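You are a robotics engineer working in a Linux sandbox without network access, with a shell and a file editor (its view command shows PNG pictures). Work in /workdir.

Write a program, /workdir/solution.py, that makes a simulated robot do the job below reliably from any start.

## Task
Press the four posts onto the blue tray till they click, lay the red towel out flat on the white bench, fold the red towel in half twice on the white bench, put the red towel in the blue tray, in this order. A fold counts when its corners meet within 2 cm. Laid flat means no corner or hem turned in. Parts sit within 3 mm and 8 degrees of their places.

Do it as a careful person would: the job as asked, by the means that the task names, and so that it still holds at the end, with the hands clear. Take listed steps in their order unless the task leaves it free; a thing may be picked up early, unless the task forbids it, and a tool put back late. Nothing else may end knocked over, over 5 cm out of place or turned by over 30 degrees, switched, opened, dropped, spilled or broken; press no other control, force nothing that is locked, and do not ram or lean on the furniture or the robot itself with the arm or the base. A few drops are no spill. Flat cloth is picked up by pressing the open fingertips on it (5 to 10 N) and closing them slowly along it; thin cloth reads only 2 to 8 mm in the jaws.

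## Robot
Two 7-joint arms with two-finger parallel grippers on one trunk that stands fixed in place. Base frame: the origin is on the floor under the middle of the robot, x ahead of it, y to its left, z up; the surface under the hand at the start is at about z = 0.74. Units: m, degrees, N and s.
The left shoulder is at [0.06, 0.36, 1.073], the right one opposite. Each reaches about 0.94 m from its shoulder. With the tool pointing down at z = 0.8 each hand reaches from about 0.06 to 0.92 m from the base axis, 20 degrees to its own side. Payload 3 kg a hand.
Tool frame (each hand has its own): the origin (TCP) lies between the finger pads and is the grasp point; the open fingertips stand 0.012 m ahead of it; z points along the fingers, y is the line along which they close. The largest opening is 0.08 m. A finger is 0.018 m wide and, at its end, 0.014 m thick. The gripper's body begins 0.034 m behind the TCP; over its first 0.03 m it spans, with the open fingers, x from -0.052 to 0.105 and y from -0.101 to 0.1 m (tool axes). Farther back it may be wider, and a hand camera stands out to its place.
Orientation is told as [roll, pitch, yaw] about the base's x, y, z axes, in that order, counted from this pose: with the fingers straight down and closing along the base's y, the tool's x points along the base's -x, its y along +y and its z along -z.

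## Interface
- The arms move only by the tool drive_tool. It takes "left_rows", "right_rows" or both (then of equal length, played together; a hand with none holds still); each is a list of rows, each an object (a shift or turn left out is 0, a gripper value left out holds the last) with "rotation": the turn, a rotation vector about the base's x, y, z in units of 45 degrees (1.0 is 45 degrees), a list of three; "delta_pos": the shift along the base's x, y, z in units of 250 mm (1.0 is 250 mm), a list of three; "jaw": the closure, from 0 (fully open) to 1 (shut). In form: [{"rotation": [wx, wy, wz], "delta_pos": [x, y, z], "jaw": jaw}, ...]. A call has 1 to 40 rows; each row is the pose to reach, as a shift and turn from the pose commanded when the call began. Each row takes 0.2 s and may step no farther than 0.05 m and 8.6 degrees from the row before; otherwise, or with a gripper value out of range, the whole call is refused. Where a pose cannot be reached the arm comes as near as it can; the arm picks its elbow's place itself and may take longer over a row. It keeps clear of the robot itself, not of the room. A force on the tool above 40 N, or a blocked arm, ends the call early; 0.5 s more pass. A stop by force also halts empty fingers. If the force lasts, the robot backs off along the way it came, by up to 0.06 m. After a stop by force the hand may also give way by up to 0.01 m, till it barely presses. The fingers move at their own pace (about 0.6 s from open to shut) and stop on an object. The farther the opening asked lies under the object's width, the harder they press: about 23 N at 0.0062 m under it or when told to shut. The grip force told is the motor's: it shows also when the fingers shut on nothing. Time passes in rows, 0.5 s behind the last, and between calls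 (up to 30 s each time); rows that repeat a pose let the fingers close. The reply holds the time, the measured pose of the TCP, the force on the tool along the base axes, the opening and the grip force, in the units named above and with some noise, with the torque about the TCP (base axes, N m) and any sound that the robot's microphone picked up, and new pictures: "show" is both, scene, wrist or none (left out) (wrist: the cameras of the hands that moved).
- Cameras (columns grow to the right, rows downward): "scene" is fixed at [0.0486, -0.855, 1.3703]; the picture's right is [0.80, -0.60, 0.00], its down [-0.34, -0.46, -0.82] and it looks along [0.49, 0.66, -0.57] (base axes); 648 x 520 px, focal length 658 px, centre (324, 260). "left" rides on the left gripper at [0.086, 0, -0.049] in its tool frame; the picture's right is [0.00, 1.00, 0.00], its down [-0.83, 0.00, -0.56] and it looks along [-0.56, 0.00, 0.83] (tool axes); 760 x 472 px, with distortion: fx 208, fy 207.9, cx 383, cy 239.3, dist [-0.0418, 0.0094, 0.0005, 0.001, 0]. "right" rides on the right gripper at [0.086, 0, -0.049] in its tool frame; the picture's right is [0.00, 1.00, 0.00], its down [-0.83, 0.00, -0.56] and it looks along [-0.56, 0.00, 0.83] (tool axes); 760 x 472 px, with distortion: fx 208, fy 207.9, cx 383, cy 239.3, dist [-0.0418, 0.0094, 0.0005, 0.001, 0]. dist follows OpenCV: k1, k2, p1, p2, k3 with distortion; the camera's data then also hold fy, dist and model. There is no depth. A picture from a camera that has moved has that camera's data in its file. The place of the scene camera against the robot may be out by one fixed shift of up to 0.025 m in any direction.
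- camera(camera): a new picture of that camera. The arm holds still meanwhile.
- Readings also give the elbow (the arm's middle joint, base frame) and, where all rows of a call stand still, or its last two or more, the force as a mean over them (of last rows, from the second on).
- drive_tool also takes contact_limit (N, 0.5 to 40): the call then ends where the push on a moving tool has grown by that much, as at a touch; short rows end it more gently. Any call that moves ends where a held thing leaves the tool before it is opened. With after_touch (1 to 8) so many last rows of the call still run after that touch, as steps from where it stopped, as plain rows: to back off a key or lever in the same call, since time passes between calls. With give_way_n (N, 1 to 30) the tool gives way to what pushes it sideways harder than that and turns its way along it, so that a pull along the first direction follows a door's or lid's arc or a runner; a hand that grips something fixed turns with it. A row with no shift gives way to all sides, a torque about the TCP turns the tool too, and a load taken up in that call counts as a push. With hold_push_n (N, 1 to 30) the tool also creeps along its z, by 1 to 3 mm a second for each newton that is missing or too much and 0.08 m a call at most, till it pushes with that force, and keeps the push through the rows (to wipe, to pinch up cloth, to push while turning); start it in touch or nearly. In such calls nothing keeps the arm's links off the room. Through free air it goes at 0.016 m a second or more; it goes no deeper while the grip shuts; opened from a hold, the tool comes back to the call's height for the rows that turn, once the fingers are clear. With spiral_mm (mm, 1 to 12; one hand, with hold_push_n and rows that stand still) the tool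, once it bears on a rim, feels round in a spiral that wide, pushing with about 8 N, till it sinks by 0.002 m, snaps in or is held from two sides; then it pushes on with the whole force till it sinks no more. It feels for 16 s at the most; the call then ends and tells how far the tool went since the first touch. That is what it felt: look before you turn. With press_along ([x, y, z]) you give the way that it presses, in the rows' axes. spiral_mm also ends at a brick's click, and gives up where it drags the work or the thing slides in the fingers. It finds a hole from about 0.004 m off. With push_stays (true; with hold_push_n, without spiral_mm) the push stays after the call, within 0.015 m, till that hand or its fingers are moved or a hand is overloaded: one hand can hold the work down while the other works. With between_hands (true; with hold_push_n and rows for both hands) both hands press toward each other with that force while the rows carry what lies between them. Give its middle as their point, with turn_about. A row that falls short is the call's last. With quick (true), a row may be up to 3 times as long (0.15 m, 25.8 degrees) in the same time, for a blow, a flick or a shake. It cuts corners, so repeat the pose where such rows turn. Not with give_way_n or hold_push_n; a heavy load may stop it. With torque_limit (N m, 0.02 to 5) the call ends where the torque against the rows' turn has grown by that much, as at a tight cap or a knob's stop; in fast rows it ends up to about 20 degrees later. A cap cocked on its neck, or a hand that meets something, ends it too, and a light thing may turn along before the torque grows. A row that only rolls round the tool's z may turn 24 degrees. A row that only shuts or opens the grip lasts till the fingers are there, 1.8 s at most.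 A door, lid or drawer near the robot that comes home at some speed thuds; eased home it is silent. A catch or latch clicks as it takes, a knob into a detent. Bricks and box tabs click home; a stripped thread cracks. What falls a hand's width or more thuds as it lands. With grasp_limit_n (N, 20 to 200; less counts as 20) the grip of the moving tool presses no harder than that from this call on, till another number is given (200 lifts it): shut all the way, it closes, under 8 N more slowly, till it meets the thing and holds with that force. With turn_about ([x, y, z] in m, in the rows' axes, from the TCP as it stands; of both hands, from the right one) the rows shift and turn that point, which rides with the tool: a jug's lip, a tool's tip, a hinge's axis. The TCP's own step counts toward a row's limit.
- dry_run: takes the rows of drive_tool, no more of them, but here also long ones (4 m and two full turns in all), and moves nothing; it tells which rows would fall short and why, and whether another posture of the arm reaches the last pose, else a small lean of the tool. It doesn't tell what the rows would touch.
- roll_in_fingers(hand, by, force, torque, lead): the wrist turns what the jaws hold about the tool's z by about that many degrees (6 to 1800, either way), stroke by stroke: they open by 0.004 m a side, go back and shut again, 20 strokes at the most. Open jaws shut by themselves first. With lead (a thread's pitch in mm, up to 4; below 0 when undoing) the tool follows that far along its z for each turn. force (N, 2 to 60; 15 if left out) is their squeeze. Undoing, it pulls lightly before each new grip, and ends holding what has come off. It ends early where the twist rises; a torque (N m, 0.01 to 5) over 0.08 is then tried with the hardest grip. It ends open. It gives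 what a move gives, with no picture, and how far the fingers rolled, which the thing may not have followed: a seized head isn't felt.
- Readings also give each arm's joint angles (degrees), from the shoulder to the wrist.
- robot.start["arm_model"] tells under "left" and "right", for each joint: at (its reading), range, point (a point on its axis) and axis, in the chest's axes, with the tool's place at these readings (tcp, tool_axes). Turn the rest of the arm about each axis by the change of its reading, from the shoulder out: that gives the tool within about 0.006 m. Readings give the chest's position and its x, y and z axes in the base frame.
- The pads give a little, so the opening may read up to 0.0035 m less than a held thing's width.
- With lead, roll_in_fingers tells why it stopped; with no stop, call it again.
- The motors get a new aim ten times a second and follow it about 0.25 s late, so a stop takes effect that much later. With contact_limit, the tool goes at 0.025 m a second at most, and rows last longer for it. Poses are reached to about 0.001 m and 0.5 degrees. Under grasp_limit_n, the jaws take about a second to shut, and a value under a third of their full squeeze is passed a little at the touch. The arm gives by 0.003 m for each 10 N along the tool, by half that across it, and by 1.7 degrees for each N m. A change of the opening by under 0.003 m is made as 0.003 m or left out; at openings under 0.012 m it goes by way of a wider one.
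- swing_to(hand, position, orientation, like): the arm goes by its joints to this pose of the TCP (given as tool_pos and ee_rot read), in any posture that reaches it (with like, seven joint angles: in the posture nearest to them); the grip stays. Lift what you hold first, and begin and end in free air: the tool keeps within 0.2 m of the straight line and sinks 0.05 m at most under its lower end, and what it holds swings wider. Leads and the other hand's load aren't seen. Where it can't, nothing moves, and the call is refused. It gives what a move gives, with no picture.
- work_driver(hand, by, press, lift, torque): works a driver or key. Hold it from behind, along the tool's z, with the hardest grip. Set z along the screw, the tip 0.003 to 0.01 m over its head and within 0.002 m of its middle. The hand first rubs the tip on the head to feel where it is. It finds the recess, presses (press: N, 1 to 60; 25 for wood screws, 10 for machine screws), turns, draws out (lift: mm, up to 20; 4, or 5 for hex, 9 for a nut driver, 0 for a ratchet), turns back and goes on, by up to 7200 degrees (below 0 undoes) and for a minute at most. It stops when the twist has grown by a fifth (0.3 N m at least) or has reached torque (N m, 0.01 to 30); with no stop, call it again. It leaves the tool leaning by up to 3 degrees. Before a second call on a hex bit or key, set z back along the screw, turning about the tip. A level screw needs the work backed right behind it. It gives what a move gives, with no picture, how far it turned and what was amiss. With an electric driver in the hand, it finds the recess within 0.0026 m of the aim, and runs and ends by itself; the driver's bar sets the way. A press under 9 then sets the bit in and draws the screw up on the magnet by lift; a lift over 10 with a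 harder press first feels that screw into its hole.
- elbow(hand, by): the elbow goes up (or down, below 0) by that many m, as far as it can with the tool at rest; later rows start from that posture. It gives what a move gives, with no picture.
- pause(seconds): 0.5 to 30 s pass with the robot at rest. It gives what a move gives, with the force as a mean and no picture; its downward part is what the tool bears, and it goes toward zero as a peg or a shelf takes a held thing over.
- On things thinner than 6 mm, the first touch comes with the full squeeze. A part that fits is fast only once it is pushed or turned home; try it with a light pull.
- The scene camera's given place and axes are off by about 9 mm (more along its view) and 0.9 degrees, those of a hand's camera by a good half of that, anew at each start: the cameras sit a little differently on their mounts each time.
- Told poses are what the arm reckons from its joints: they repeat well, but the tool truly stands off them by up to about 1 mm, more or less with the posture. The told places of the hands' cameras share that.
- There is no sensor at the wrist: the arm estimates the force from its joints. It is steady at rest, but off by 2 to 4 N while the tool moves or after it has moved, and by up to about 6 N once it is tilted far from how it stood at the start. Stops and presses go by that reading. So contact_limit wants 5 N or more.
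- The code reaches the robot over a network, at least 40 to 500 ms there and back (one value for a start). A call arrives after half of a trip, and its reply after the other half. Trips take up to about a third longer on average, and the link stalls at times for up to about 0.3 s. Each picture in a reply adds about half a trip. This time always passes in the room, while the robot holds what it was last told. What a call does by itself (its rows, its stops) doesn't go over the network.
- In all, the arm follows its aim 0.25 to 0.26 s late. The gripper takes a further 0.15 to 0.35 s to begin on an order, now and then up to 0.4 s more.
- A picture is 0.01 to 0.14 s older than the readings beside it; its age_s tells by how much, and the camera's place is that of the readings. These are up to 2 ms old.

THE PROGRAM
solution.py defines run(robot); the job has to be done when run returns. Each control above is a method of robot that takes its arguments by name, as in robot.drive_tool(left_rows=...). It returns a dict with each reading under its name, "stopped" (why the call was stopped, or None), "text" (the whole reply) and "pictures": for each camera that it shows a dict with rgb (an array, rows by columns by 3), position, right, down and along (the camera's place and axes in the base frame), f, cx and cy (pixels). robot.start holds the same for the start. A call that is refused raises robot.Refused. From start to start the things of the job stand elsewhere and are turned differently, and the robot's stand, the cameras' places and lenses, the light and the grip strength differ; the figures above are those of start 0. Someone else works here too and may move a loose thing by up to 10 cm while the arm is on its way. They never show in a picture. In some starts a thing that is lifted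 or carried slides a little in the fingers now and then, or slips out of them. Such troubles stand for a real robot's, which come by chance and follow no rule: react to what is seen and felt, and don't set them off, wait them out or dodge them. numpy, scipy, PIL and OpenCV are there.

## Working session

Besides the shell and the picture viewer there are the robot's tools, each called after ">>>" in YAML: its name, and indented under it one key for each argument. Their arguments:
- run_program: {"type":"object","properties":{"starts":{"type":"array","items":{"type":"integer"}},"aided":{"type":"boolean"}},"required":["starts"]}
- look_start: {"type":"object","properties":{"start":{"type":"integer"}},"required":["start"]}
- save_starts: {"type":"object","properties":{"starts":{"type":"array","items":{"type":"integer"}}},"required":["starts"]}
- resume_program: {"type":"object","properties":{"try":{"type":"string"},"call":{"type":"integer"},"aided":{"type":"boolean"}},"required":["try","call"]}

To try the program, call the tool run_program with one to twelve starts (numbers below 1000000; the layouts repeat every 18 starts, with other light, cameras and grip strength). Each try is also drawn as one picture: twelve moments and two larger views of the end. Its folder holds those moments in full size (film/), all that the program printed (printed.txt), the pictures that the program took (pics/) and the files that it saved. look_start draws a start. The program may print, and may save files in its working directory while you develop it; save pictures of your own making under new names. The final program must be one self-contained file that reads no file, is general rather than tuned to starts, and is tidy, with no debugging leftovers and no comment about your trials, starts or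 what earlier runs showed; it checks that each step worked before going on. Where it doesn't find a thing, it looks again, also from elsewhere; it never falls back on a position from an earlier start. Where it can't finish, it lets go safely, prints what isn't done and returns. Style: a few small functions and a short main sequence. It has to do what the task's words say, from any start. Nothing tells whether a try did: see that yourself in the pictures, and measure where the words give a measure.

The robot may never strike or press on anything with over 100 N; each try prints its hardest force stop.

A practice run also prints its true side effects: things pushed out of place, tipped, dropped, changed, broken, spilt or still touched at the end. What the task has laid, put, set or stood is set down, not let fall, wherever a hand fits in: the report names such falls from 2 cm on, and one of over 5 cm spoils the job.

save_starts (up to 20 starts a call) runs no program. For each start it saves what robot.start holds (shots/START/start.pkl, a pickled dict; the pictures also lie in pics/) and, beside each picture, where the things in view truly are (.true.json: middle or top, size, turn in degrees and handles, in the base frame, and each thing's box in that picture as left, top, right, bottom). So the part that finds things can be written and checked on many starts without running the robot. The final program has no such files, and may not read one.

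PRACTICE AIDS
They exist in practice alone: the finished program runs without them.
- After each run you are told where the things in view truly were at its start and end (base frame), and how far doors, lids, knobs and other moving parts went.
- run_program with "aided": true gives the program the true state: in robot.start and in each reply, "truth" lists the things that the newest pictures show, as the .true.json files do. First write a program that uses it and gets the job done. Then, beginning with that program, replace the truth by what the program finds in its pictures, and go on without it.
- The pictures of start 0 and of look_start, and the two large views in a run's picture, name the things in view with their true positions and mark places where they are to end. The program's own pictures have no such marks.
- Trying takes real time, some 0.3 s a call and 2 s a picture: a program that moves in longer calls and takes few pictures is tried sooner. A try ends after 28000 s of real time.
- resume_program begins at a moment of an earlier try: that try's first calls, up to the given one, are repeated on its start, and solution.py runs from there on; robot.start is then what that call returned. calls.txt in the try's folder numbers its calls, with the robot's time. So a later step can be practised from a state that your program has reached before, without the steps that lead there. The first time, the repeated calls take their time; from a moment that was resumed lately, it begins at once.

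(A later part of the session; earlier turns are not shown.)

```bash
cd /workdir && cat src/40_outline.py src/50_cloth.py
```

```text
# ---------------------------------------------------------------- seeing the towel

PIXEL = 0.0015
Corner = namedtuple('Corner', 'tip outward blunt merit')
ROUND = np.array([(1, -1), (1, 1), (-1, 1), (-1, -1)])


class Outline:
    """The towel as a picture from a hand's camera shows it from above: its rim and the corners of that."""

    def __init__(self, cell, view, near=None, z=BENCH + .004):
        self.origin = np.array([cell.front - .04, cell.tray[1] - .2])
        grid = level_grid(self.origin[0] + np.arange(0, BENCH_DEPTH + .04, PIXEL), np.arange(self.origin[1], cell.end, PIXEL), z)
        r, g, b = np.moveaxis(view.sample(grid), -1, 0) + .01
        pixels = view.pixels(grid)
        fingers = (pixels[..., 1] > 308) & (np.abs(pixels[..., 0] - view.lens[0, 2]) < 190)
        seen = (g > 1) & ~fingers & (view.eye[2] - z > .3 * np.linalg.norm(grid - view.eye, axis=-1))
        redness = cv2.GaussianBlur(np.log(r / g), (0, 0), 1)
        redness -= np.percentile(redness[seen & (b < 1.2 * r) & (g > .6 * np.median(g[seen]))], 30)
        cloth = (seen & (redness > .15) & (b > .72 * g) & (cell.before_leaflet(grid[..., :2], z) > 0)).astype(np.uint8)
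        cloth = cv2.morphologyEx(cloth, cv2.MORPH_OPEN, np.ones((2, 2)), anchor=(0, 0), borderValue=0)
        cloth = cv2.morphologyEx(np.pad(cloth, 10), cv2.MORPH_CLOSE, cv2.getStructuringElement(cv2.MORPH_ELLIPSE, (17, 17)))
        rims = cv2.findContours(cloth[10:-10, 10:-10], cv2.RETR_EXTERNAL, cv2.CHAIN_APPROX_NONE)[0]
        if near is not None:
            rims = [rim for rim in rims if cv2.pointPolygonTest(rim, (near - self.origin)[::-1] / PIXEL, True) > -.06 / PIXEL]
        rim = max(rims, key=cv2.contourArea, default=np.zeros((1, 1, 2), np.int32))
        inside = cv2.drawContours(np.zeros(seen.shape, np.uint8), [rim], 0, 1, cv2.FILLED)
        self.area, self.rim = cv2.contourArea(rim) * PIXEL ** 2, self.origin + PIXEL * rim[:, 0, ::-1]
        self.middle = self.origin + PIXEL * np.argwhere(inside).mean(0)
        self.cut = cv2.erode(seen.astype(np.uint8), np.ones((9, 9)))[rim[:, 0, 1], rim[:, 0, 0]] == 0
        slopes = np.gradient(cv2.GaussianBlur(np.clip(redness, 0, .6), (0, 0), 1.5))
        self.stripes = (slopes[0] + 1j * slopes[1]) * cv2.erode(inside, np.ones((9, 9)))
        self.corners = self.find_corners() if self.area > .001 else []

    def weave(self, spot):
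        """Four times the stripes' direction near a spot, as a complex number that is longer the more they agree."""
        low = np.maximum(((spot - self.origin - .033) / PIXEL).astype(int), 0)
        slopes = self.stripes[low[0]:low[0] + 44, low[1]:low[1] + 44]
        return (np.abs(slopes) * np.exp(4j * np.angle(slopes))).sum() / (np.abs(slopes).sum() + 1e-6)

    def find_corners(self):
        """The rim's corners. Merit is near 1 for square ones along the stripes, as the towel's own are if they lie free."""
        closed = np.vstack([self.rim, self.rim[:1]])
        lengths = np.r_[0, np.cumsum(np.linalg.norm(np.diff(closed, axis=0), axis=1))]
        rim = np.column_stack([np.interp(np.arange(0, lengths[-1], .002), lengths, part) for part in closed.T])
        ahead, behind = (np.roll(rim, shift, 0) - rim for shift in (-18, 18))
        angles = (bearing(behind.T) - bearing(ahead.T)) % 360
        corners = []
        for k in np.flatnonzero((angles < 130) & (angles == minimum_filter1d(angles, 31, mode='wrap'))):
            sides = [np.take(rim, k + way * np.arange(5, 24), 0, mode='wrap') for way in (1, -1)]
            ways = [unit(side[-6:].mean(0) - side[:6].mean(0)) for side in sides]
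            meeting = np.linalg.lstsq(np.column_stack([ways[0], -ways[1]]), sides[1].mean(0) - sides[0].mean(0), rcond=None)[0]
            tip = sides[0].mean(0) + meeting[0] * ways[0]
            blunt = np.linalg.norm(tip - rim[k])
            outward, angle = bearing(-ways[0] - ways[1]), abs(wrap(bearing(ways[1]) - bearing(ways[0])))
            weave = -(self.weave(rim[k] - .04 * heading(outward)) * np.exp(-4j * np.radians(outward))).real
            if not self.cut[np.linalg.norm(self.rim - rim[k], axis=1) < .02].any():
                merit = max(0, .5 + 1.3 * weave - max(abs(angle - 83) - 12, 0) / 50 - 25 * max(blunt - .005, 0))
                corners.append(Corner(rim[k] + (tip - rim[k]) * min(1, .005 / (blunt + 1e-6)), outward, blunt, merit))
        return corners

    def corner_near(self, spot, outward, within):
        """The corner nearest to a spot that points about that way; or None."""
        fitting = [corner for corner in self.corners
                   if np.linalg.norm(corner.tip - spot) < within and abs(wrap(corner.outward - outward)) < 40]
        return min(fitting, key=lambda corner: np.linalg.norm(corner.tip - spot), default=None)

    def runs_along(self, start, end):
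        """Near 1 if the stripes on top follow the line between two spots of the rim, near 0 if another layer covers it."""
        inward = .035 * unit(self.middle - (start + end) / 2)
        weaves = np.array([self.weave(spot + inward) for spot in np.linspace(start, end, 9)[2:-2]])
        return np.sort((weaves / np.abs(weaves).mean() * np.exp(-4j * np.radians(bearing(end - start)))).real)[:3].mean()

    def as_rectangle(self, size, slack):
        """Where the straight sides meet, counterclockwise from a short side on, if the towel lies as a rectangle of this size.
        Each of these corners is as blunt as the rim stays off it."""
        middle, length, width, yaw = box_round(self.rim)
        half, corners = np.array([length, width]) / 2, []
        for signs in ROUND:
            inside, lines = half - (self.rim - middle) @ spin(yaw) * signs, []
            for depth, along in (inside.T, inside.T[::-1]):
                side = (depth < .045) & (along > .4 * half.min()) & (along < 1.2 * half.min())
                if side.sum() < 20:
                    return None
                lines.append(np.polyfit(along[side], depth[side], 1))
            (a, b), (c, d) = lines
            tip = middle + spin(yaw) @ (signs * (half - np.linalg.solve([[1, -a], [-c, 1]], [b, d])))
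            blunt = max(-cv2.pointPolygonTest(self.rim.astype(np.float32), tip.tolist(), True), 0)
            corners.append(Corner(tip, yaw + bearing(signs), blunt, 1))
        tips = np.array([corner.tip for corner in corners])
        sides = np.linalg.norm(np.roll(tips, -1, 0) - tips, axis=1)
        log('RECT', sides, self.area / np.prod(size), np.array([c.blunt for c in corners]))  # DEV
        return corners if np.abs(sides - np.tile(size, 2)).max() < slack and self.area > (1 - 4 * slack) * np.prod(size) else None


# ---------------------------------------------------------------- handling cloth

PINCH_Z, HOVER = BENCH + 0.016, 0.11
# A pinch has the TCP at these places (outward, leftward) from a corner's tip as the jaws are open and shut. Its styles
# are the hand's turn from the outward direction, its added tilt and their cost.
# Fingers that start on the cloth take its top layer only; one that starts beside it scoops up all layers.
Pinch = namedtuple('Pinch', 'open shut opening styles')
ANY_PINCH = Pinch((-.02, 0), (-.02, 0), .04, [(flip + skew, 0, abs(skew) / 25) for flip in (0, 180) for skew in (0, -30, 30, -60, 60)])
# An end is held a flap's length from its hem and a little inside its sides; the flap is rolled up in the jaws.
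FLAP, INSET = 0.05, 0.012


def scoops(pair):
    """The places (corner, pinch) for the two corners of an end: one finger holds the cloth, the other sweeps the hem in."""
    outward, opening, places = bearing(pair[1].tip - pair[0].tip) - 90, FLAP + .006, []
    for corner, side in zip(pair, (1, -1)):
        ends = [spin(45 * side) @ [part * opening - FLAP, side * (INSET + 1.4 * max(corner.blunt - .008, 0))] for part in (.5, 0)]
        styles = [(135 * side + flip, tilt, abs(tilt) / 40 + flip / 400) for flip in (0, 180) for tilt in (0, -12, 12, -24)]
        places.append((corner._replace(outward=outward - 45 * side), Pinch(*ends, opening, styles)))
    return places


def leaning(arm, spot, height, yaw):
    """A pose whose fingers lean outward where the arm is stretched, and inward where it is cramped."""
    reach = spot - arm.shoulder
    far, most = np.hypot(np.linalg.norm(reach), height - .1), 22 + 80 * height
    lean = 250 * (far - np.clip(far, .36, .68)) * unit(reach) @ heading(yaw)
    return np.array([*spot, PINCH_Z + height, yaw, -np.clip(lean, -most, most)])


def above(pose):
    """A pose to hover over a grip, drawn back along the fingers."""
    return raised(pose, HOVER) + [*(HOVER * np.tan(np.radians(pose[4])) * heading(pose[3])), 0, 0, 0]


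# A station (x, y, height, facing) places the middle between the hands and turns the held edge to face a way.
# Steps (back, height) count from where that edge is to end.

def trailing(depth, inset=.014):
    """Steps that let a hanging towel down, its free hem first, and draw it out flat."""
    return [(depth + .075, depth - inset + .03), (depth + .035, depth - inset - .015), (inset + .01, .03), (inset, .025), (inset, .003)]


def course(start, end, steps):
    """The stations from a grip on the bench up, round and through the steps; the seventh is the first step."""
    lay = np.array([(*(end[:2] - back * heading(end[3])), height, end[3]) for back, height in steps])
    lifted = start + [.7, .7, 1, 0] * (lay[0] - start)
    return np.array([start + [0, 0, .04, 0], *np.linspace(lifted, lay[0], 6), *lay[1:]])


def carried(arm, grip, start, stations):
    """The poses of a hand that has a grip at one station and keeps it through others."""
    added = [0, 0, 0, 0, grip[4] - leaning(arm, grip[:2], 0, grip[3])[4]]
    return [leaning(arm, [x, y] + spin(facing - start[3]) @ (grip[:2] - start[:2]), height, grip[3] + facing - start[3]) + added
            for x, y, height, facing in stations]


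def pressing(arm, force):
    """The options for a push on the bench, counted from what the arm reads as it comes down through the air."""
    return {'hold_push_n': float(force + np.clip(arm.read('ft_force')[2], -2, 5))}


def touch(cell, poses, roll=np.zeros(2)):
    """Press the shut fingertips on the cloth, rolling the hands by a small, level rotation vector."""
    cell.drive({arm: [raised(pose, .035)] * 3 + [raised(pose, .007)] for arm, pose in poses.items()}, speed=.12, opening=0)
    for arm in poses:
        cell.call('drive_tool', **{f'{arm.name}_rows': [{'rotation': [*(roll / 45).tolist(), 0.0]}] * 7}, **pressing(arm, 4))


def stroke(cell, poses, way):
    """Smooth cloth in a direction: one fingertip of each hand pins it, the other is raised a little and wipes."""
    touch(cell, poses, 2 * heading(way - 90))
    rows = [{'jaw': float(1 - part), 'delta_pos': [*(part * MAX_OPENING / 2 * heading(way) / .25).tolist(), 0.0]}
            for part in [*np.linspace(.15, 1, 8), 1]]
    cell.call('drive_tool', **{f'{arm.name}_rows': rows for arm in poses})


def lift_off(cell, arms):
    cell.drive({arm: [raised(arm.pose, .035), above(arm.pose)] for arm in arms}, speed=.12)


def plan_together(choices):
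    """From each arm's (ways, extra costs), the cheapest plans on which the arms keep apart; or None.
    An arm that is given no ways counts as parked."""
    plans = {}
    for arm, (ways, extra) in choices.items():
        found = arm.plan(ways, extra, swing=False, opening=.04, alone=True, count=200)
        plans[arm] = list({(way.tobytes(), *np.round(posture[:5] / 30)): (cost, posture, way)
                           for cost, posture, way in found[::-1]}.values())
        if not found:
            return None
    if len(plans) == 1:
        plans[arm.other] = arm.other.plan([[arm.other.home] * len(ways[0])], swing=False, alone=True, count=1)
    paths = densify(np.array([[way[0], *way] for found in plans.values() for _, _, way in found]), .05, 15)
    bodies = []
    for (arm, found), own in zip(plans.items(), np.split(paths, [len(plans[next(iter(plans))])])):
        joints = [np.array([posture for _, posture, _ in found])]
        for poses in own.swapaxes(0, 1):
            joints.append(arm.inverse(poses, joints[-1])[0])
        centres, radii = arm.spheres(np.hstack(joints).reshape(-1, 7), .04)
        bodies.append(zip(found, centres.reshape(len(found), len(joints), -1, 3)))
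    near = []  # DEV
    for (one, ours), (other, theirs) in sorted(itertools.product(*bodies), key=lambda both: both[0][0][0] + both[1][0][0]):
        if gap_between(ours, theirs, radii).min() > 0:
            return dict(zip(choices, (one, other)))
        g = gap_between(ours, theirs, radii); near.append((round(g.min(), 3), int(g.argmin()), len(g), round(one[0], 1), round(other[0], 1), one[2][1, 3:].round().tolist(), other[2][1, 3:].round().tolist()))  # DEV
    log('TOO NEAR', near[0], max(near))  # DEV
    return None


class Hold:
    """One hand or two at the towel's rim, each with its pinch, and the course along which they are to carry it."""

    def __init__(self, cell, places, facing):
        self.cell = cell
        self.corners, self.pinches = ({arm: place[part] for arm, place in places.items()} for part in (0, 1))
        self.spots = {arm: corner.tip + spin(corner.outward) @ pinch.shut for arm, (corner, pinch) in places.items()}
        self.start = np.array([*np.mean(list(self.spots.values()), 0), 0, facing])
        self.stations = self.plans = self.grips = self.middle = None

    def plan(self, stations):
        """Find postures in which the hands can go through the stations. Tells whether there are any."""
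        self.stations, choices = stations, {}
        for arm, pinch in self.pinches.items():
            ways = []
            for turn, tilt, _ in pinch.styles:
                grip = leaning(arm, self.spots[arm], 0, self.corners[arm].outward + turn) + [0, 0, 0, 0, tilt]
                opened = np.array([*(self.corners[arm].tip + spin(self.corners[arm].outward) @ pinch.open), *grip[2:]])
                poses = carried(arm, grip, self.start, self.stations)
                ways.append([above(grip), opened, grip, *poses, above(poses[-1])])
            choices[arm] = ways, [cost for _, _, cost in pinch.styles]
        self.plans = plan_together(choices)
        log('HOLD', [a.name for a in self.spots], self.start, stations[-1], self.plans and np.array([p[0] for p in self.plans.values()]))  # DEV
        return self.plans is not None

    @property
    def cost(self):
        return sum(plan[0] for plan in self.plans.values())

    def hover(self):
        """Swing the hands over their places. Tells whether they got there."""
        for arm, plan in sorted(self.plans.items(), key=lambda item: -item[0].side):
            if arm.other not in self.plans:
                arm.other.park()
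            if not arm.reach(plan):
                return False
        return True

    def aim(self, arm, skew=0):
        """The pose at a hand's place as a close look shows it; None if the towel has been moved."""
        corner, pinch, planned = self.corners[arm], self.pinches[arm], self.plans[arm][2][1]
        seen = Outline(self.cell, arm.look(), corner.tip)
        sharp = seen.corner_near(corner.tip, corner.outward, .03) if corner.blunt < .012 else None
        log('AIM', arm.name, skew, sharp and sharp.tip - corner.tip, np.linalg.norm(seen.rim - corner.tip, axis=1).min())  # DEV
        if not sharp and np.linalg.norm(seen.rim - corner.tip, axis=1).min() > .025 + corner.blunt:
            return None
        self.corners[arm] = corner = corner._replace(tip=(sharp or corner).tip)
        spot = corner.tip + spin(corner.outward + skew) @ pinch.open
        return np.array([*spot, planned[2], planned[3] + skew, planned[4]])

    def work_jaws(self, arms, parts, **options):
        """Take the jaws through parts of their openings, each hand moving as its pinch asks."""
        rows = {}
        for arm in arms:
            pinch, turn = self.pinches[arm], arm.pose[3] - self.plans[arm][2][1, 3]
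            way = spin(self.corners[arm].outward + turn) @ np.subtract(pinch.open, pinch.shut)
            rows[f'{arm.name}_rows'] = [{'jaw': float(max(1 - part * pinch.opening / MAX_OPENING, 0)),
                                         'delta_pos': [*((part - parts[0]) * way / .25).tolist(), 0.0]} for part in parts]
        return self.cell.call('drive_tool', **rows, **options)

    def shut(self, arm):
        """Press the fingertips down and close them slowly, going on where a snag stops them."""
        parts = [1] * 5 + [*np.linspace(1, .3, 7), 0, 0]
        for push in (pressing(arm, 7), pressing(arm, 4), pressing(arm, 3)):
            if not self.work_jaws([arm], parts, **push)['stopped']:
                break
            parts = [*np.linspace(arm.read('grip_width') / self.pinches[arm].opening, .3, 6), 0, 0]

    def holds(self, arm):
        return .0007 < arm.read('grip_width') < .02

    def take(self):
        """Press the open fingertips down and close them along the bench; a hand that misses tries again, turned a little."""
        waiting = list(self.plans)
        for skew in (0, 20, -20, 10) if self.hover() else ():
            grips = {arm: self.aim(arm, skew) for arm in waiting}
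            if any(grip is None for grip in grips.values()):
                break
            self.work_jaws(grips, [1])
            self.cell.drive({arm: [raised(grip, .03), raised(grip, .006)] for arm, grip in grips.items()}, speed=.1)
            for arm in grips:
                self.shut(arm)
            self.cell.drive({arm: [raised(arm.pose, .012)] for arm in grips}, speed=.06)
            log('PINCH', [a.name for a in grips], np.array([a.read('grip_width') for a in grips]))  # DEV
            waiting = [arm for arm in self.plans if not self.holds(arm)]
            if not waiting:
                self.settle_grips()
                return True
            self.let_go(waiting, press=False)
        self.let_go([arm for arm in self.plans if arm not in waiting], press=False)
        return False

    def settle_grips(self, slack=.002):
        """Centre the grips on the first station, as far apart as the hands now stand."""
        span = np.linalg.norm(np.ptp([arm.pose[:2] for arm in self.plans], axis=0))
        self.grips = {arm: np.array([*(self.start[:2] + unit(self.spots[arm] - self.start[:2]) * (span - slack) / 2), *way[1, 2:]])
                      for arm, (_, _, way) in self.plans.items()}

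    def follow(self, stations, speed=.16):
        """Move without setting the towel swinging, and go on to the end if it slips. Tells whether it is still held."""
        ways = {arm: carried(arm, grip, self.start, stations) for arm, grip in self.grips.items()}
        if self.cell.drive(ways, speed=speed, ease=5)['stopped']:
            self.cell.drive({arm: poses[-1:] for arm, poses in ways.items()}, speed=speed)
        return all(map(self.holds, ways))

    def stretch(self):
        """Draw the hanging towel taut between the hands."""
        left, right = self.cell.left, self.cell.right
        apart = right.pose[:2] + .58 * unit(left.pose[:2] - right.pose[:2])
        left.move([[*apart, *left.pose[2:]]], speed=.025, contact_limit=7)
        self.settle_grips(.008)
        log('SPAN', np.linalg.norm(left.pose[:2] - right.pose[:2]))  # DEV

    def let_go(self, arms, press=True):
        """Open the jaws, if need be pressing lightly to smooth the pleat, and lift the hands off."""
        if arms:
            self.work_jaws(arms, *([[0] * 4 + [*np.linspace(.3, 1.1, 6)]] if press else [[.6]]), **({'hold_push_n': 4} if press else {}))
            lift_off(self.cell, arms)

    def unroll(self):
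        """Let go of a scooped end, stroke its flap out forward from behind, and draw the hem taut between two fingertips."""
        cell, way = self.cell, self.stations[-1, 3]
        ahead, roots = np.r_[heading(way), 0, 0, 0], {arm: raised(arm.pose, PINCH_Z - arm.pose[2]) for arm in self.grips}
        outward = {arm: np.r_[unit((roots[arm] - roots[arm.other])[:2]), 0, 0, 0] for arm in roots}
        cell.drive({arm: [arm.pose] * 4 + [raised(arm.pose, .04)] for arm in roots}, speed=.1, opening=.02)
        scene(cell, 'released')  # DEV
        stroke(cell, {arm: root - .038 * ahead for arm, root in roots.items()}, way)
        cell.drive({arm: [raised(arm.pose, .035)] for arm in roots}, speed=.12)
        scene(cell, 'wiped')  # DEV
        touch(cell, {arm: root + .018 * ahead - .014 * outward[arm] for arm, root in roots.items()})
        cell.drive({arm: [arm.pose + .016 * outward[arm]] * 2 for arm in roots}, speed=.025)
        lift_off(cell, roots)
```

```bash
cd /workdir && cat src/60_towel.py
```

```text
# ---------------------------------------------------------------- the towel

HALF, QUARTER = np.array([TOWEL[1] / 2, TOWEL[0]]), np.array([TOWEL[0] / 2, TOWEL[1] / 2])
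SQUARE = np.array(list(itertools.product(np.linspace(-.5, .5, 7), repeat=2)))
# The square's points that the hands may take next: of the open towel, and of one that is drawn out from a corner.
FLANKS, SPINE = [(0, 42), (42, 0), (6, 48), (48, 6)], [(3, 45), (45, 3)]


def look_at_towel(cell, spot, distance=.4):
    """The towel's whole outline: seen from over a spot, else from over the part in sight or from elsewhere."""
    others = [(cell.front + .27, cell.tray[1] + y) for y in (.45, .1, .7)]
    for _ in range(6):
        arm = cell.right if spot[1] < cell.tray[1] + .15 else cell.left
        arm.other.park()
        view = arm.look_at(spot, distance, tilts=(25, 15, 0, -15))
        towel = Outline(cell, view) if view else None
        if towel and towel.area > .01 and not towel.cut.any() and np.linalg.norm(towel.middle - spot) < .15:
            towel_truth(cell, 'seen')  # DEV
            return towel
        if towel and towel.area > .003:
            spot, distance = towel.middle, min(distance + .05, .5)
        elif others:
            spot = others.pop(0)
    raise Unfinished('the towel was not found')


def strain(arm, spots, height=0):
    reach = np.hypot(np.linalg.norm(spots - arm.shoulder, axis=-1), max(height - .1, 0))
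    return np.maximum((reach - .7) / .08, (.44 - reach) / .07).clip(0) ** 2


def handiest_end(hold, facing, size, steps):
    """The cost of the best place to lay the towel with a size (depth, width), facing a way, and the station there."""
    cell, turn = hold.cell, facing - hold.start[3]
    middles = level_grid(cell.front + np.arange(.1, .45, .015), cell.tray[1] + np.arange(.2, .8, .015))[..., :2].reshape(-1, 2)
    rim = middles[:, None] + (SQUARE * size) @ spin(facing).T
    room = np.min([cell.beside_tray(rim) - .1, cell.before_leaflet(rim, BENCH) - .055,
                   3 * (rim[..., 0] - cell.front - .03), .5 * (cell.end - .2 - rim[..., 1])], axis=(0, 2))
    costs = (np.minimum(room, 0) / .025) ** 2 + (turn / 120) ** 2
    costs += np.min([strain(cell.left, rim[:, a]) + strain(cell.right, rim[:, b]) for a, b in (FLANKS if size is TOWEL else SPINE)], 0)
    ends = middles + size[0] / 2 * heading(facing)
    for arm, spot in hold.spots.items():
        hands = ends + spin(turn) @ (spot - hold.start[:2])
        costs += np.max([strain(arm, hands - back * heading(facing), height) for back, height in steps], 0) + strain(arm, spot)
    return costs.min() + np.linalg.norm(ends[costs.argmin()] - hold.start[:2]), np.array([*ends[costs.argmin()], 0, facing])


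def best_hold(options, steps, tries=5):
    """Of options (cost, end, hold), the cheapest hold that the arms can carry through; or None."""
    for _, end, hold in sorted(options, key=lambda option: option[0])[:tries]:
        if hold.plan(course(hold.start, end, steps)):
            hold.middle = end[:2] - (steps[1][0] - .035) / 2 * heading(end[3])
            return hold
    return None


def two_handed(cell, towel, places, steps, flip):
    """Options for taking two places (corner, pinch), one in each hand, and laying the towel down, flipped or as it lies."""
    options = []
    for right, left in (places, places[::-1]):
        across = 90 + wrap(bearing(left[0].tip - right[0].tip) - 90)
        side = 90 if ((left[0].tip - towel.middle) @ heading(across + 90) > 0) != flip else -90
        if abs(across - 90) < 125:
            hold = Hold(cell, {cell.right: right, cell.left: left}, across + side)
            for final in (45, 60, 70, 80, 90, 100, 110):
                cost, end = handiest_end(hold, final + side, TOWEL, steps)
                options.append((cost + ((final - 90) / 20) ** 2 + ((across - 90) / 120) ** 2, end, hold))
    return options


def hold_by_pair(cell, towel, tried):
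    """A hold on two corners that seem to end a long hem or, failing that, on two that lie opposite; or None.
    A layer that lies over the hem falls open only if the towel is flipped."""
    ranked, steps = [], trailing(TOWEL[0])
    for pair in itertools.combinations(towel.corners, 2):
        poorer, better = sorted(pair, key=lambda corner: corner.merit)
        line = better.tip - poorer.tip
        span, merit = np.linalg.norm(line), poorer.merit + better.merit
        repeats = sum(all(np.linalg.norm(spots - corner.tip, axis=1).min() < .05 for corner in pair) for spots in tried)
        if 25 < abs(wrap(better.outward - bearing(line))) < 65 and .45 < span < .54 and better.merit > .5:
            covered = towel.runs_along(poorer.tip, better.tip) < .5
            ranked.append((2 + merit - 15 * abs(span - TOWEL[1]) - 1.2 * covered - 1.5 * repeats, pair, covered or repeats > 1))
        elif span > .5:
            ranked.append((.5 * merit + 5 * (span - .6) - .3 * repeats, pair, False))
    log('PAIRS', [(round(m, 2), np.round([c.tip for c in p], 2).tolist(), f) for m, p, f in ranked])  # DEV
    return first(best_hold(two_handed(cell, towel, [(corner, ANY_PINCH) for corner in pair], steps, flip), steps)
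                 for score, pair, flip in sorted(ranked, key=lambda item: -item[0])[:4] if score > -.4)


def hold_by_one(cell, towel, tried):
    """A hold on the likeliest of the towel's own corners, or on any spot of its rim; or None."""
    spots = towel.rim[::len(towel.rim) // 8]
    corners = towel.corners + [Corner(spot, bearing(spot - towel.middle), 0, -1) for spot in spots]
    steps, size = trailing(.58, .02), np.array([.58, .2])

    def promise(corner):
        repeats = sum(np.linalg.norm(spots - corner.tip, axis=1).min() < .04 for spots in tried)
        return corner.merit + np.linalg.norm(corner.tip - towel.middle) - .5 * repeats

    for corner in sorted(corners, key=promise, reverse=True):
        holds = [Hold(cell, {arm: (corner, ANY_PINCH)}, corner.outward) for arm in (cell.left, cell.right)]
        hold = best_hold([(*handiest_end(hold, corner.outward + wrap(facing - corner.outward), size, steps), hold)
                          for hold in holds for facing in (-105, -90, -75, 75, 90, 105)], steps)
        if hold:
            return hold
    return None


def lay_out(cell, towel, tried):
    """Hang the towel up and lay it down more open. Hung by one corner it shows the opposite one; hung by these, the others."""
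    hold = hold_by_pair(cell, towel, tried) or hold_by_one(cell, towel, tried)
    if hold is None:
        raise Unfinished('the towel lies out of reach')
    if not hold.take():
        tried.append(np.array([*hold.spots.values()]))
        return towel.middle
    if hold.follow(hold.stations[:7], .22) and len(hold.grips) == 2:
        hold.stretch()
    if hold.follow(hold.stations[6:]):
        tried.append(np.array([arm.pose[:2] for arm in hold.grips]))
    hold.let_go(hold.grips)
    return hold.middle


def turn_over(cell, towel, corners):
    """Lay the open towel down on its other face, which brings what was tucked under to the top. Tells where it lies then."""
    steps, options = trailing(TOWEL[0], FLAP), []
    for pair in (corners[1:3], [corners[3], corners[0]]):
        options += [(cost + 40 * (pair[0].blunt + pair[1].blunt), end, hold)
                    for cost, end, hold in two_handed(cell, towel, scoops(pair), steps, True)]
    hold = best_hold(options, steps, 14)
    if hold is None or not hold.take():
        return None
    hold.follow(hold.stations[:7], .22)
    scene(cell, 'hung')  # DEV
    hold.follow(hold.stations[6:])
    hold.unroll()
    return hold.middle


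def wipe(cell, corner):
    """Stroke a corner outward, from behind whatever of it may lie turned in."""
    start = (-max(.036 + 1.6 * corner.blunt, .06), 0)
    pinch = Pinch(start, start, MAX_OPENING, [(turn, tilt, abs(tilt) / 25) for turn in (-90, 90) for tilt in (0, -15, 15)])
    holds = [Hold(cell, {arm: (corner, pinch)}, corner.outward) for arm in (cell.left, cell.right)]
    end = holds[0].start + [*(MAX_OPENING / 2 * heading(corner.outward)), .003, 0]
    hold = min((hold for hold in holds if hold.plan([end])), key=lambda hold: hold.cost, default=None)
    if hold and hold.hover():
        arm, = hold.plans
        pose = hold.aim(arm)
        if pose is not None:
            stroke(cell, {arm: pose}, corner.outward)
            lift_off(cell, [arm])
            arm.look()  # DEV


def faults(towel, corners, slack):
    """The corners that are turned in, or that end a side which is too short."""
    tips = np.array([corner.tip for corner in corners])
    short = np.tile(TOWEL, 2) - np.linalg.norm(np.roll(tips, -1, 0) - tips, axis=1) > 1.5 * slack
    return [corner for k, corner in enumerate(corners) if corner.blunt > slack or short[k] or short[k - 1]]


def spread_towel(cell, spot):
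    """Lay the towel out flat, with no corner or hem turned in."""
    tried, mends = [], 0
    for _ in range(24):
        towel = look_at_towel(cell, spot)
        corners = towel.as_rectangle(TOWEL, .055)
        if corners is None:
            spot = lay_out(cell, towel, tried)
            continue
        if towel.rim[:, 0].min() < cell.front + .008:
            goal = box_round(towel.rim)[0] + [cell.front + .03 - min(corner.tip[0] for corner in corners), 0]
            spot = shift_towel(cell, towel, box_round(towel.rim)[3], goal, 0)[0].middle
            continue
        faulty, spot = faults(towel, corners, .009 + .001 * max(mends - 3, 0)), towel.middle
        log('FAULTS', mends, len(faulty))  # DEV
        if not faulty:
            return towel
        mends += 1
        if mends % 2:
            for corner in faulty:
                wipe(cell, corner)
        else:
            spot = first([turn_over(cell, towel, corners), spot])
    raise Unfinished('the towel could not be laid flat')
```

```bash
cd /workdir && cat src/70_fold.py src/80_tray.py src/90_main.py
```

```text
# ---------------------------------------------------------------- sliding and folding

def axis_near(towel, lie):
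    """The direction of the towel's long axis that is nearest to one believed."""
    return lie + wrap(2 * (box_round(towel.rim)[3] - lie)) / 2


def slide(cell, start, goal, turn):
    """Press the open fingertips on the towel's middle, and shift and turn it. Tells what part of that one hand could do."""
    height = floor_at(cell, start) - BENCH + .004
    for part in (1, .5, .25):
        choices = []
        for arm in (cell.left, cell.right):
            lines = [[leaning(arm, start + along * (goal - start), height, yaw + along * turn) for along in np.linspace(0, part, 4)]
                     for yaw in range(0, 360, 30)]
            ways = [[above(line[0]), *line, above(line[-1])] for line in lines]
            choices += [(cost, arm, ways) for cost, _, _ in arm.plan(ways, swing=False, alone=True, count=1)]
        for _, arm, ways in sorted(choices, key=lambda choice: choice[0]):
            arm.other.park()
            way = arm.swing(ways)
            if way is not None:
                arm.move([raised(way[1], .03), raised(way[1], .004)], speed=.12, opening=MAX_OPENING)
                push = {**pressing(arm, 5), 'press_along': [0, 0, -1]}
                arm.set_jaws([MAX_OPENING] * 8, **push)
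                arm.move(raised(way[2:-1], arm.pose[2] - way[1, 2]), speed=.06, **push)
                arm.move([raised(arm.pose, .03), above(arm.pose)], speed=.12)
                log('SLID', arm.name, part, start, goal, turn)  # DEV
                return part
    raise Unfinished('the towel lies out of reach')


def shift_towel(cell, towel, lie, goal, turn):
    """Slide the towel, whose long axis points along lie, toward a place, turning it. Returns its outline and lie then.
    A single layer would wrinkle ahead of the fingers, so it is pulled by its leading edge and not turned."""
    middle, length, _, _ = box_round(towel.rim)
    lead = np.zeros(2)
    if length > .45:
        turn, lead = 0, unit(goal - middle) / np.abs(unit(goal - middle) @ spin(lie) / (TOWEL[::-1] / 2 - .03)).max()
    part = slide(cell, middle + lead, goal + lead, 1.05 * turn)
    towel = look_at_towel(cell, middle + part * (goal - middle), .2 + .4 * length)
    return towel, axis_near(towel, lie + part * turn)


def hold_for_fold(cell, pair, size, pulls=(0, .05, .1, .15, .2)):
    """The best hold on an end's two corners to lift it till half of the towel hangs, and carry it over; or None.
    The hands pull the towel back as they lift it, if that brings the other end into better reach."""
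    facing, half = bearing(pair[1].tip - pair[0].tip) + 90, size[1] / 2 - FLAP
    steps = [(0, half + .03), (half + .03) * heading(60), (half, .07), (1.43 * half, .004 if size is TOWEL else .008)]
    places, holds = sorted(scoops(pair), key=lambda place: place[0].tip @ heading(50)), []
    for pull in pulls:
        hold = Hold(cell, dict(zip((cell.right, cell.left), places)), facing)
        crease = hold.start[:2] + np.array([(.05 - pull, across * size[0]) for across in (-.5, 0, .5)]) @ spin(facing).T
        stations = [hold.start + [0, 0, .03, 0], *(hold.start + [*((ahead - pull) * heading(facing)), height, 0] for ahead, height in steps)]
        if room_for(cell, crease) > 0 and hold.plan(np.array(stations)):
            holds.append((hold.cost + 5 * pull, hold))
    return min(holds, key=lambda option: option[0], default=(0, None))[1]


def room_for(cell, spots):
    """How far spots stay on the free part of the bench."""
    return np.min([cell.beside_tray(spots) - .015, cell.before_leaflet(spots, BENCH) - .005, spots[..., 0] - cell.front], axis=(0, -1))


def place_for_fold(cell, towel, size, ends):
    """The nearest place in which the towel can be folded well from one of its ends, and the turn that it needs; or None."""
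    places, lies = [], ends if size is TOWEL else range(-90, 270, 10)
    for x, y, lie in itertools.product(np.arange(.14, .33, .02), np.arange(.3, .65, .03), lies):
        middle = np.array([cell.front + x, cell.tray[1] + y])
        tips = middle + (ROUND * size[::-1] / 2) @ spin(lie).T
        if room_for(cell, middle + (SQUARE * size[::-1]) @ spin(lie).T) > .01 and -20 < wrap(2 * lie + 90) / 2 + 45 < 110:
            hands = np.array([sorted(middle + (ahead * size[1] * heading(lie) + np.outer([-.5, .5], size[0] * heading(lie + 90))),
                                     key=lambda spot: spot @ heading(50)) for ahead in (.4, -.25)])
            cost = strain(cell.right, hands[:, 0]).sum() + strain(cell.left, hands[:, 1]).sum()
            turn = min((wrap(lie - end) for end in ends), key=abs)
            places.append((cost + 4 * np.linalg.norm(middle - towel.middle) + abs(turn) / 60, middle, turn, tips))
    for _, middle, turn, tips in sorted(places, key=lambda place: place[0])[:40]:
        hold = hold_for_fold(cell, [Corner(tip, 0, 0, 1) for tip in tips[:2]], size, (0, .1))
        if hold and hold.cost < 2.2:
            return middle, turn
    return None


def meet_corners(hold, creased):
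    """The poses in which the hands are to come down, by the corners that their cameras show below.
    A creased side stands up from the bench, and so tells wrongly how far aside it lies."""
    station, ahead, aside = hold.stations[-1], {}, []
    turn = spin(station[3])
    for arm, grip in hold.grips.items():
        spot, slant = carried(arm, grip, hold.start, [station])[0][:2], wrap(hold.corners[arm].outward - station[3])
        expected = spot + turn @ (spin(slant) @ hold.pinches[arm].shut * [1, -1] - [.009, 0])
        below = Outline(hold.cell, arm.look(), spot).corner_near(expected, station[3] + slant / 3, .09)
        log('BELOW', arm.name, below and below.tip, below and (below.tip - expected) @ turn, below and below.blunt)  # DEV
        if below:
            ahead[arm], shift = (below.tip - expected) @ turn
            aside += [shift] if creased is None or heading(hold.corners[arm].outward) @ heading(creased) < 0 else []
    shifts = {arm: turn @ [ahead.get(arm, sum(ahead.values())), np.mean(aside or [0])] for arm in hold.grips}
    return {arm: carried(arm, grip, hold.start, [station + [*shifts[arm], 0, 0]])[0] for arm, grip in hold.grips.items()}


def carry_over(hold, creased):
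    """Bring the held end down on the other one. Tells whether it stayed in the hands."""
    cell, ahead = hold.cell, np.array([*heading(hold.start[3]), 0, 0, 0])
    towel_truth(cell, 'taken')  # DEV
    hold.follow(hold.stations[:2], .14)
    held = hold.follow(hold.stations[2:-1], .14)
    ends = meet_corners(hold, creased)
    towel_truth(cell, 'near')  # DEV
    cell.drive({arm: [raised(end - .02 * ahead, .025), end] for arm, end in ends.items()}, speed=.1, ease=3)
    for a in hold.grips: a.look()  # DEV
    towel_truth(cell, 'landed')  # DEV
    hold.unroll()
    for a in hold.grips: a.look()  # DEV
    towel_truth(cell, 'unrolled')  # DEV
    return held


def fold_towel(cell, towel, size, lie, ends=(0, 180)):
    """Fold the towel in half, by the end that its long axis points to (0) or by the other (180).
    Returns its outline and the direction from its middle to the crease, or None."""
    for attempt in range(6):
        lie, corners = axis_near(towel, lie), towel.as_rectangle(size, .04)
        if corners is None:
            return None
        pairs = {end: max(corners[:2], corners[2:], key=lambda pair: pair[0].tip @ heading(lie + end)) for end in ends}
        holds = {end: hold for end in ends if (hold := hold_for_fold(cell, pairs[end], size))}
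        if attempt < 2 and all(hold.cost > 2.5 for hold in holds.values()) or not holds:
            place = place_for_fold(cell, towel, size, [lie + end for end in ends])
            log('PLACE', place)  # DEV
            if place is not None:
                towel, lie = shift_towel(cell, towel, lie, *place)
                continue
        if not holds:
            if size is TOWEL:
                turn_over(cell, towel, corners)
            return None
        end = min(holds, key=lambda end: holds[end].cost)
        hold = holds[end]
        if hold.take():
            held = carry_over(hold, None if size is TOWEL else lie - 90)
            towel = look_at_towel(cell, hold.stations[-1, :2] + (FLAP - size[1] / 4) * heading(hold.start[3]), .33)
            return (towel, lie + end) if held and towel.as_rectangle(HALF if size is TOWEL else QUARTER, .03) else None
        towel = look_at_towel(cell, towel.middle)
    return None


# ---------------------------------------------------------------- into the tray

# The folded towel is drawn in between two posts by its heart, the corner where both creases meet. Its side is 1 if the
# short edge then trails on the left and -1 if on the right. The heart's ways through a long and a short side of the tray
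# are given as (inside the rim, toward that side, height).
WAYS_IN = [np.array([(-.03, 0, .012), (-.005, 0, .03), (.07, -.02, .03), (.11, -.02, .022), (.18, .02, .022), (.22, .02, .03),
                     (.278, 0, .03), (.278, 0, .02)]),
           np.array([(-.03, -.055, .012), (-.005, -.055, .04), (.09, -.065, .04), (.15, -.068, .025), (.24, -.072, .022),
                     (.305, -.078, .022), (.305, -.078, .018)])]
TO_HEART, HEART_ANGLE = np.linalg.norm(QUARTER) / 2, bearing(QUARTER[::-1])
HEART_PINCH = Pinch((-.02, 0), (-.02, 0), .065, [(turn, tilt, tilt / 30) for turn in (0, 180) for tilt in (0, 15)])


def way_in(cell, side):
    """The cost of the best way into the tray, and the heart's stations along it."""
    options = []
    for quarter, skew in itertools.product(range(4), range(-15, 26, 5)):
        inward, (inside, aside, heights) = cell.tray[2] + 90 * quarter, WAYS_IN[quarter % 2].T
        aside = side * (aside + (inside - .1) * np.tan(np.radians(skew)) * (inside < (.25, .1)[quarter % 2]))
        spots = cell.tray[:2] + np.c_[inside - TRAY_HALF[quarter % 2], aside] @ spin(inward).T
        facing = inward + side * skew
        rim = spots[0] - TO_HEART * heading(facing) + (SQUARE * QUARTER[::-1]) @ spin(facing + side * HEART_ANGLE).T
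        room = min(cell.before_leaflet(rim, BENCH).min() - .015, (rim[:, 0].min() - cell.front + .03) / 2, 0)
        if heading(inward)[1] < -.3:
            cost = quarter % 2 + (skew / (20, 10)[quarter % 2]) ** 2 + (room / .012) ** 2
            options.append((cost, np.c_[spots, heights, np.full(len(spots), facing)]))
    return min(options, key=lambda option: option[0])


def bring_to_tray(cell, towel, lie, side):
    """Slide the folded towel till its heart points into the tray. Returns its outline and lie, and the way in."""
    for _ in range(6):
        locate_tray(cell)
        stations = way_in(cell, side)[1]
        goal, wanted = stations[0, :2] - TO_HEART * heading(stations[0, 3]), stations[0, 3] + side * HEART_ANGLE
        log('STAGING', box_round(towel.rim)[0] - goal, wrap(wanted - lie))  # DEV
        if np.linalg.norm(box_round(towel.rim)[0] - goal) < .02 and abs(wrap(wanted - lie)) < 7:
            return towel, lie, stations
        towel, lie = shift_towel(cell, towel, lie, goal, wrap(wanted - lie))
    raise Unfinished('the folded towel could not be brought to the tray')


def draw_in(cell, towel, lie, side, stations):
    """Take the heart and draw the towel over the tray's rim. Tells whether the heart was taken."""
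    corners, outward = towel.as_rectangle(QUARTER, .04), lie - side * 45
    if corners is None:
        raise Unfinished('the towel has come unfolded')
    heart = max(corners, key=lambda corner: corner.tip @ heading(outward))._replace(outward=outward)
    facing = stations[0, 3] + wrap(lie - side * HEART_ANGLE - stations[0, 3])
    holds = [Hold(cell, {arm: (heart, HEART_PINCH)}, facing) for arm in (cell.right, cell.left)]
    stations = np.array([holds[0].start + [0, 0, .012, 0], *(stations[1:] + [*(spin(outward) @ HEART_PINCH.shut), 0, 0])])
    hold = next((hold for hold in holds if hold.plan(stations)), None)
    if hold is None:
        raise Unfinished('the folded towel could not be drawn into the tray')
    if not hold.take():
        return False
    scene(cell, 'taken'); hold.follow(stations[:3], .08); scene(cell, 'gate'); hold.follow(stations[3:5], .08); scene(cell, 'half in'); stations = stations[5:]  # DEV
    hold.follow(stations, .08)
    scene(cell, 'in')  # DEV
    hold.let_go(hold.grips, press=False)
    return True


def put_in_tray(cell, towel, lie, side):
    """Bring the folded towel to the tray, draw it in and square it up there."""
    for _ in range(3):
        towel, lie, stations = bring_to_tray(cell, towel, lie, side)
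        drawn = draw_in(cell, towel, lie, side, stations)
        towel = look_at_towel(cell, cell.tray[:2] if drawn else towel.middle, .3)
        lie = axis_near(towel, lie)
        if cell.beside_tray(towel.middle) < 0:
            break
    for _ in range(4):
        log('INSIDE', cell.beside_tray(towel.rim).max(), wrap(2 * (cell.tray[2] + 90 - lie)) / 2)  # DEV
        if cell.beside_tray(towel.rim).max() < -.006:
            return
        if cell.beside_tray(towel.middle) < 0:
            towel, lie = shift_towel(cell, towel, lie, cell.tray[:2], wrap(2 * (cell.tray[2] + 90 - lie)) / 2)
    raise Unfinished('the towel does not lie wholly in the tray')


# ---------------------------------------------------------------- the job

def spread_and_fold(cell, spot):
    """Lay the towel flat and fold it twice, starting afresh if a fold goes wrong. Returns its outline, lie and side."""
    for _ in range(3):
        towel = spread_towel(cell, spot)
        log('STAGE flat', cell.readings['time_s'])  # DEV
        spot, folded = towel.middle, fold_towel(cell, towel, TOWEL, 90)
        log('STAGE fold1', bool(folded), cell.readings['time_s'])  # DEV
        if folded:
            towel, first_crease = folded
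            costs = {side: way_in(cell, side)[0] for side in (1, -1)}
            ends = [90 + 90 * side for side in costs if costs[side] < min(costs.values()) + 1]
            folded = fold_towel(cell, towel, HALF, first_crease + 90, ends)
            log('STAGE fold2', bool(folded), cell.readings['time_s'])  # DEV
        if folded:
            towel, second_crease = folded
            side = 1 if abs(wrap(second_crease - first_crease + 90)) < 90 else -1
            return towel, axis_near(towel, second_crease + 90 * side), side
    raise Unfinished('the towel could not be folded')


def do_job(cell):
    survey(cell)
    fit_posts(cell)
    log('STAGE posts done', cell.readings['time_s'])  # DEV
    spot = cell.heap.data.mean(0) if cell.heap else np.array([cell.front + .27, cell.tray[1] + .45])
    cell.heap, cell.loose = None, []
    cell.left.park()
    cell.end = find_end(cell, cell.left.look())
    put_in_tray(cell, *spread_and_fold(cell, spot))
    log('STAGE done', cell.readings['time_s'])  # DEV


def clear_hand(arm):
    """Set down whatever the hand still holds, and take it away from the work."""
    if arm.read('grip_force') > 5 and arm.read('grip_width') > .0007:
        arm.move([[*arm.pose[:2], PINCH_Z, *arm.pose[3:]]], contact_limit=8)
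        arm.set_jaws([POST_OPENING] * 2)
        lift_off(arm.cell, [arm])
    arm.park()


def run(robot):
    cell = Cell(robot)
    for step, subject in ((do_job, cell), (clear_hand, cell.left), (clear_hand, cell.right)):
        try:
            step(subject)
        except (Unfinished, robot.Refused) as trouble:
            print('Not done:', trouble)
        except Exception: log(traceback.format_exc()); print('FAILED')  # DEV
```

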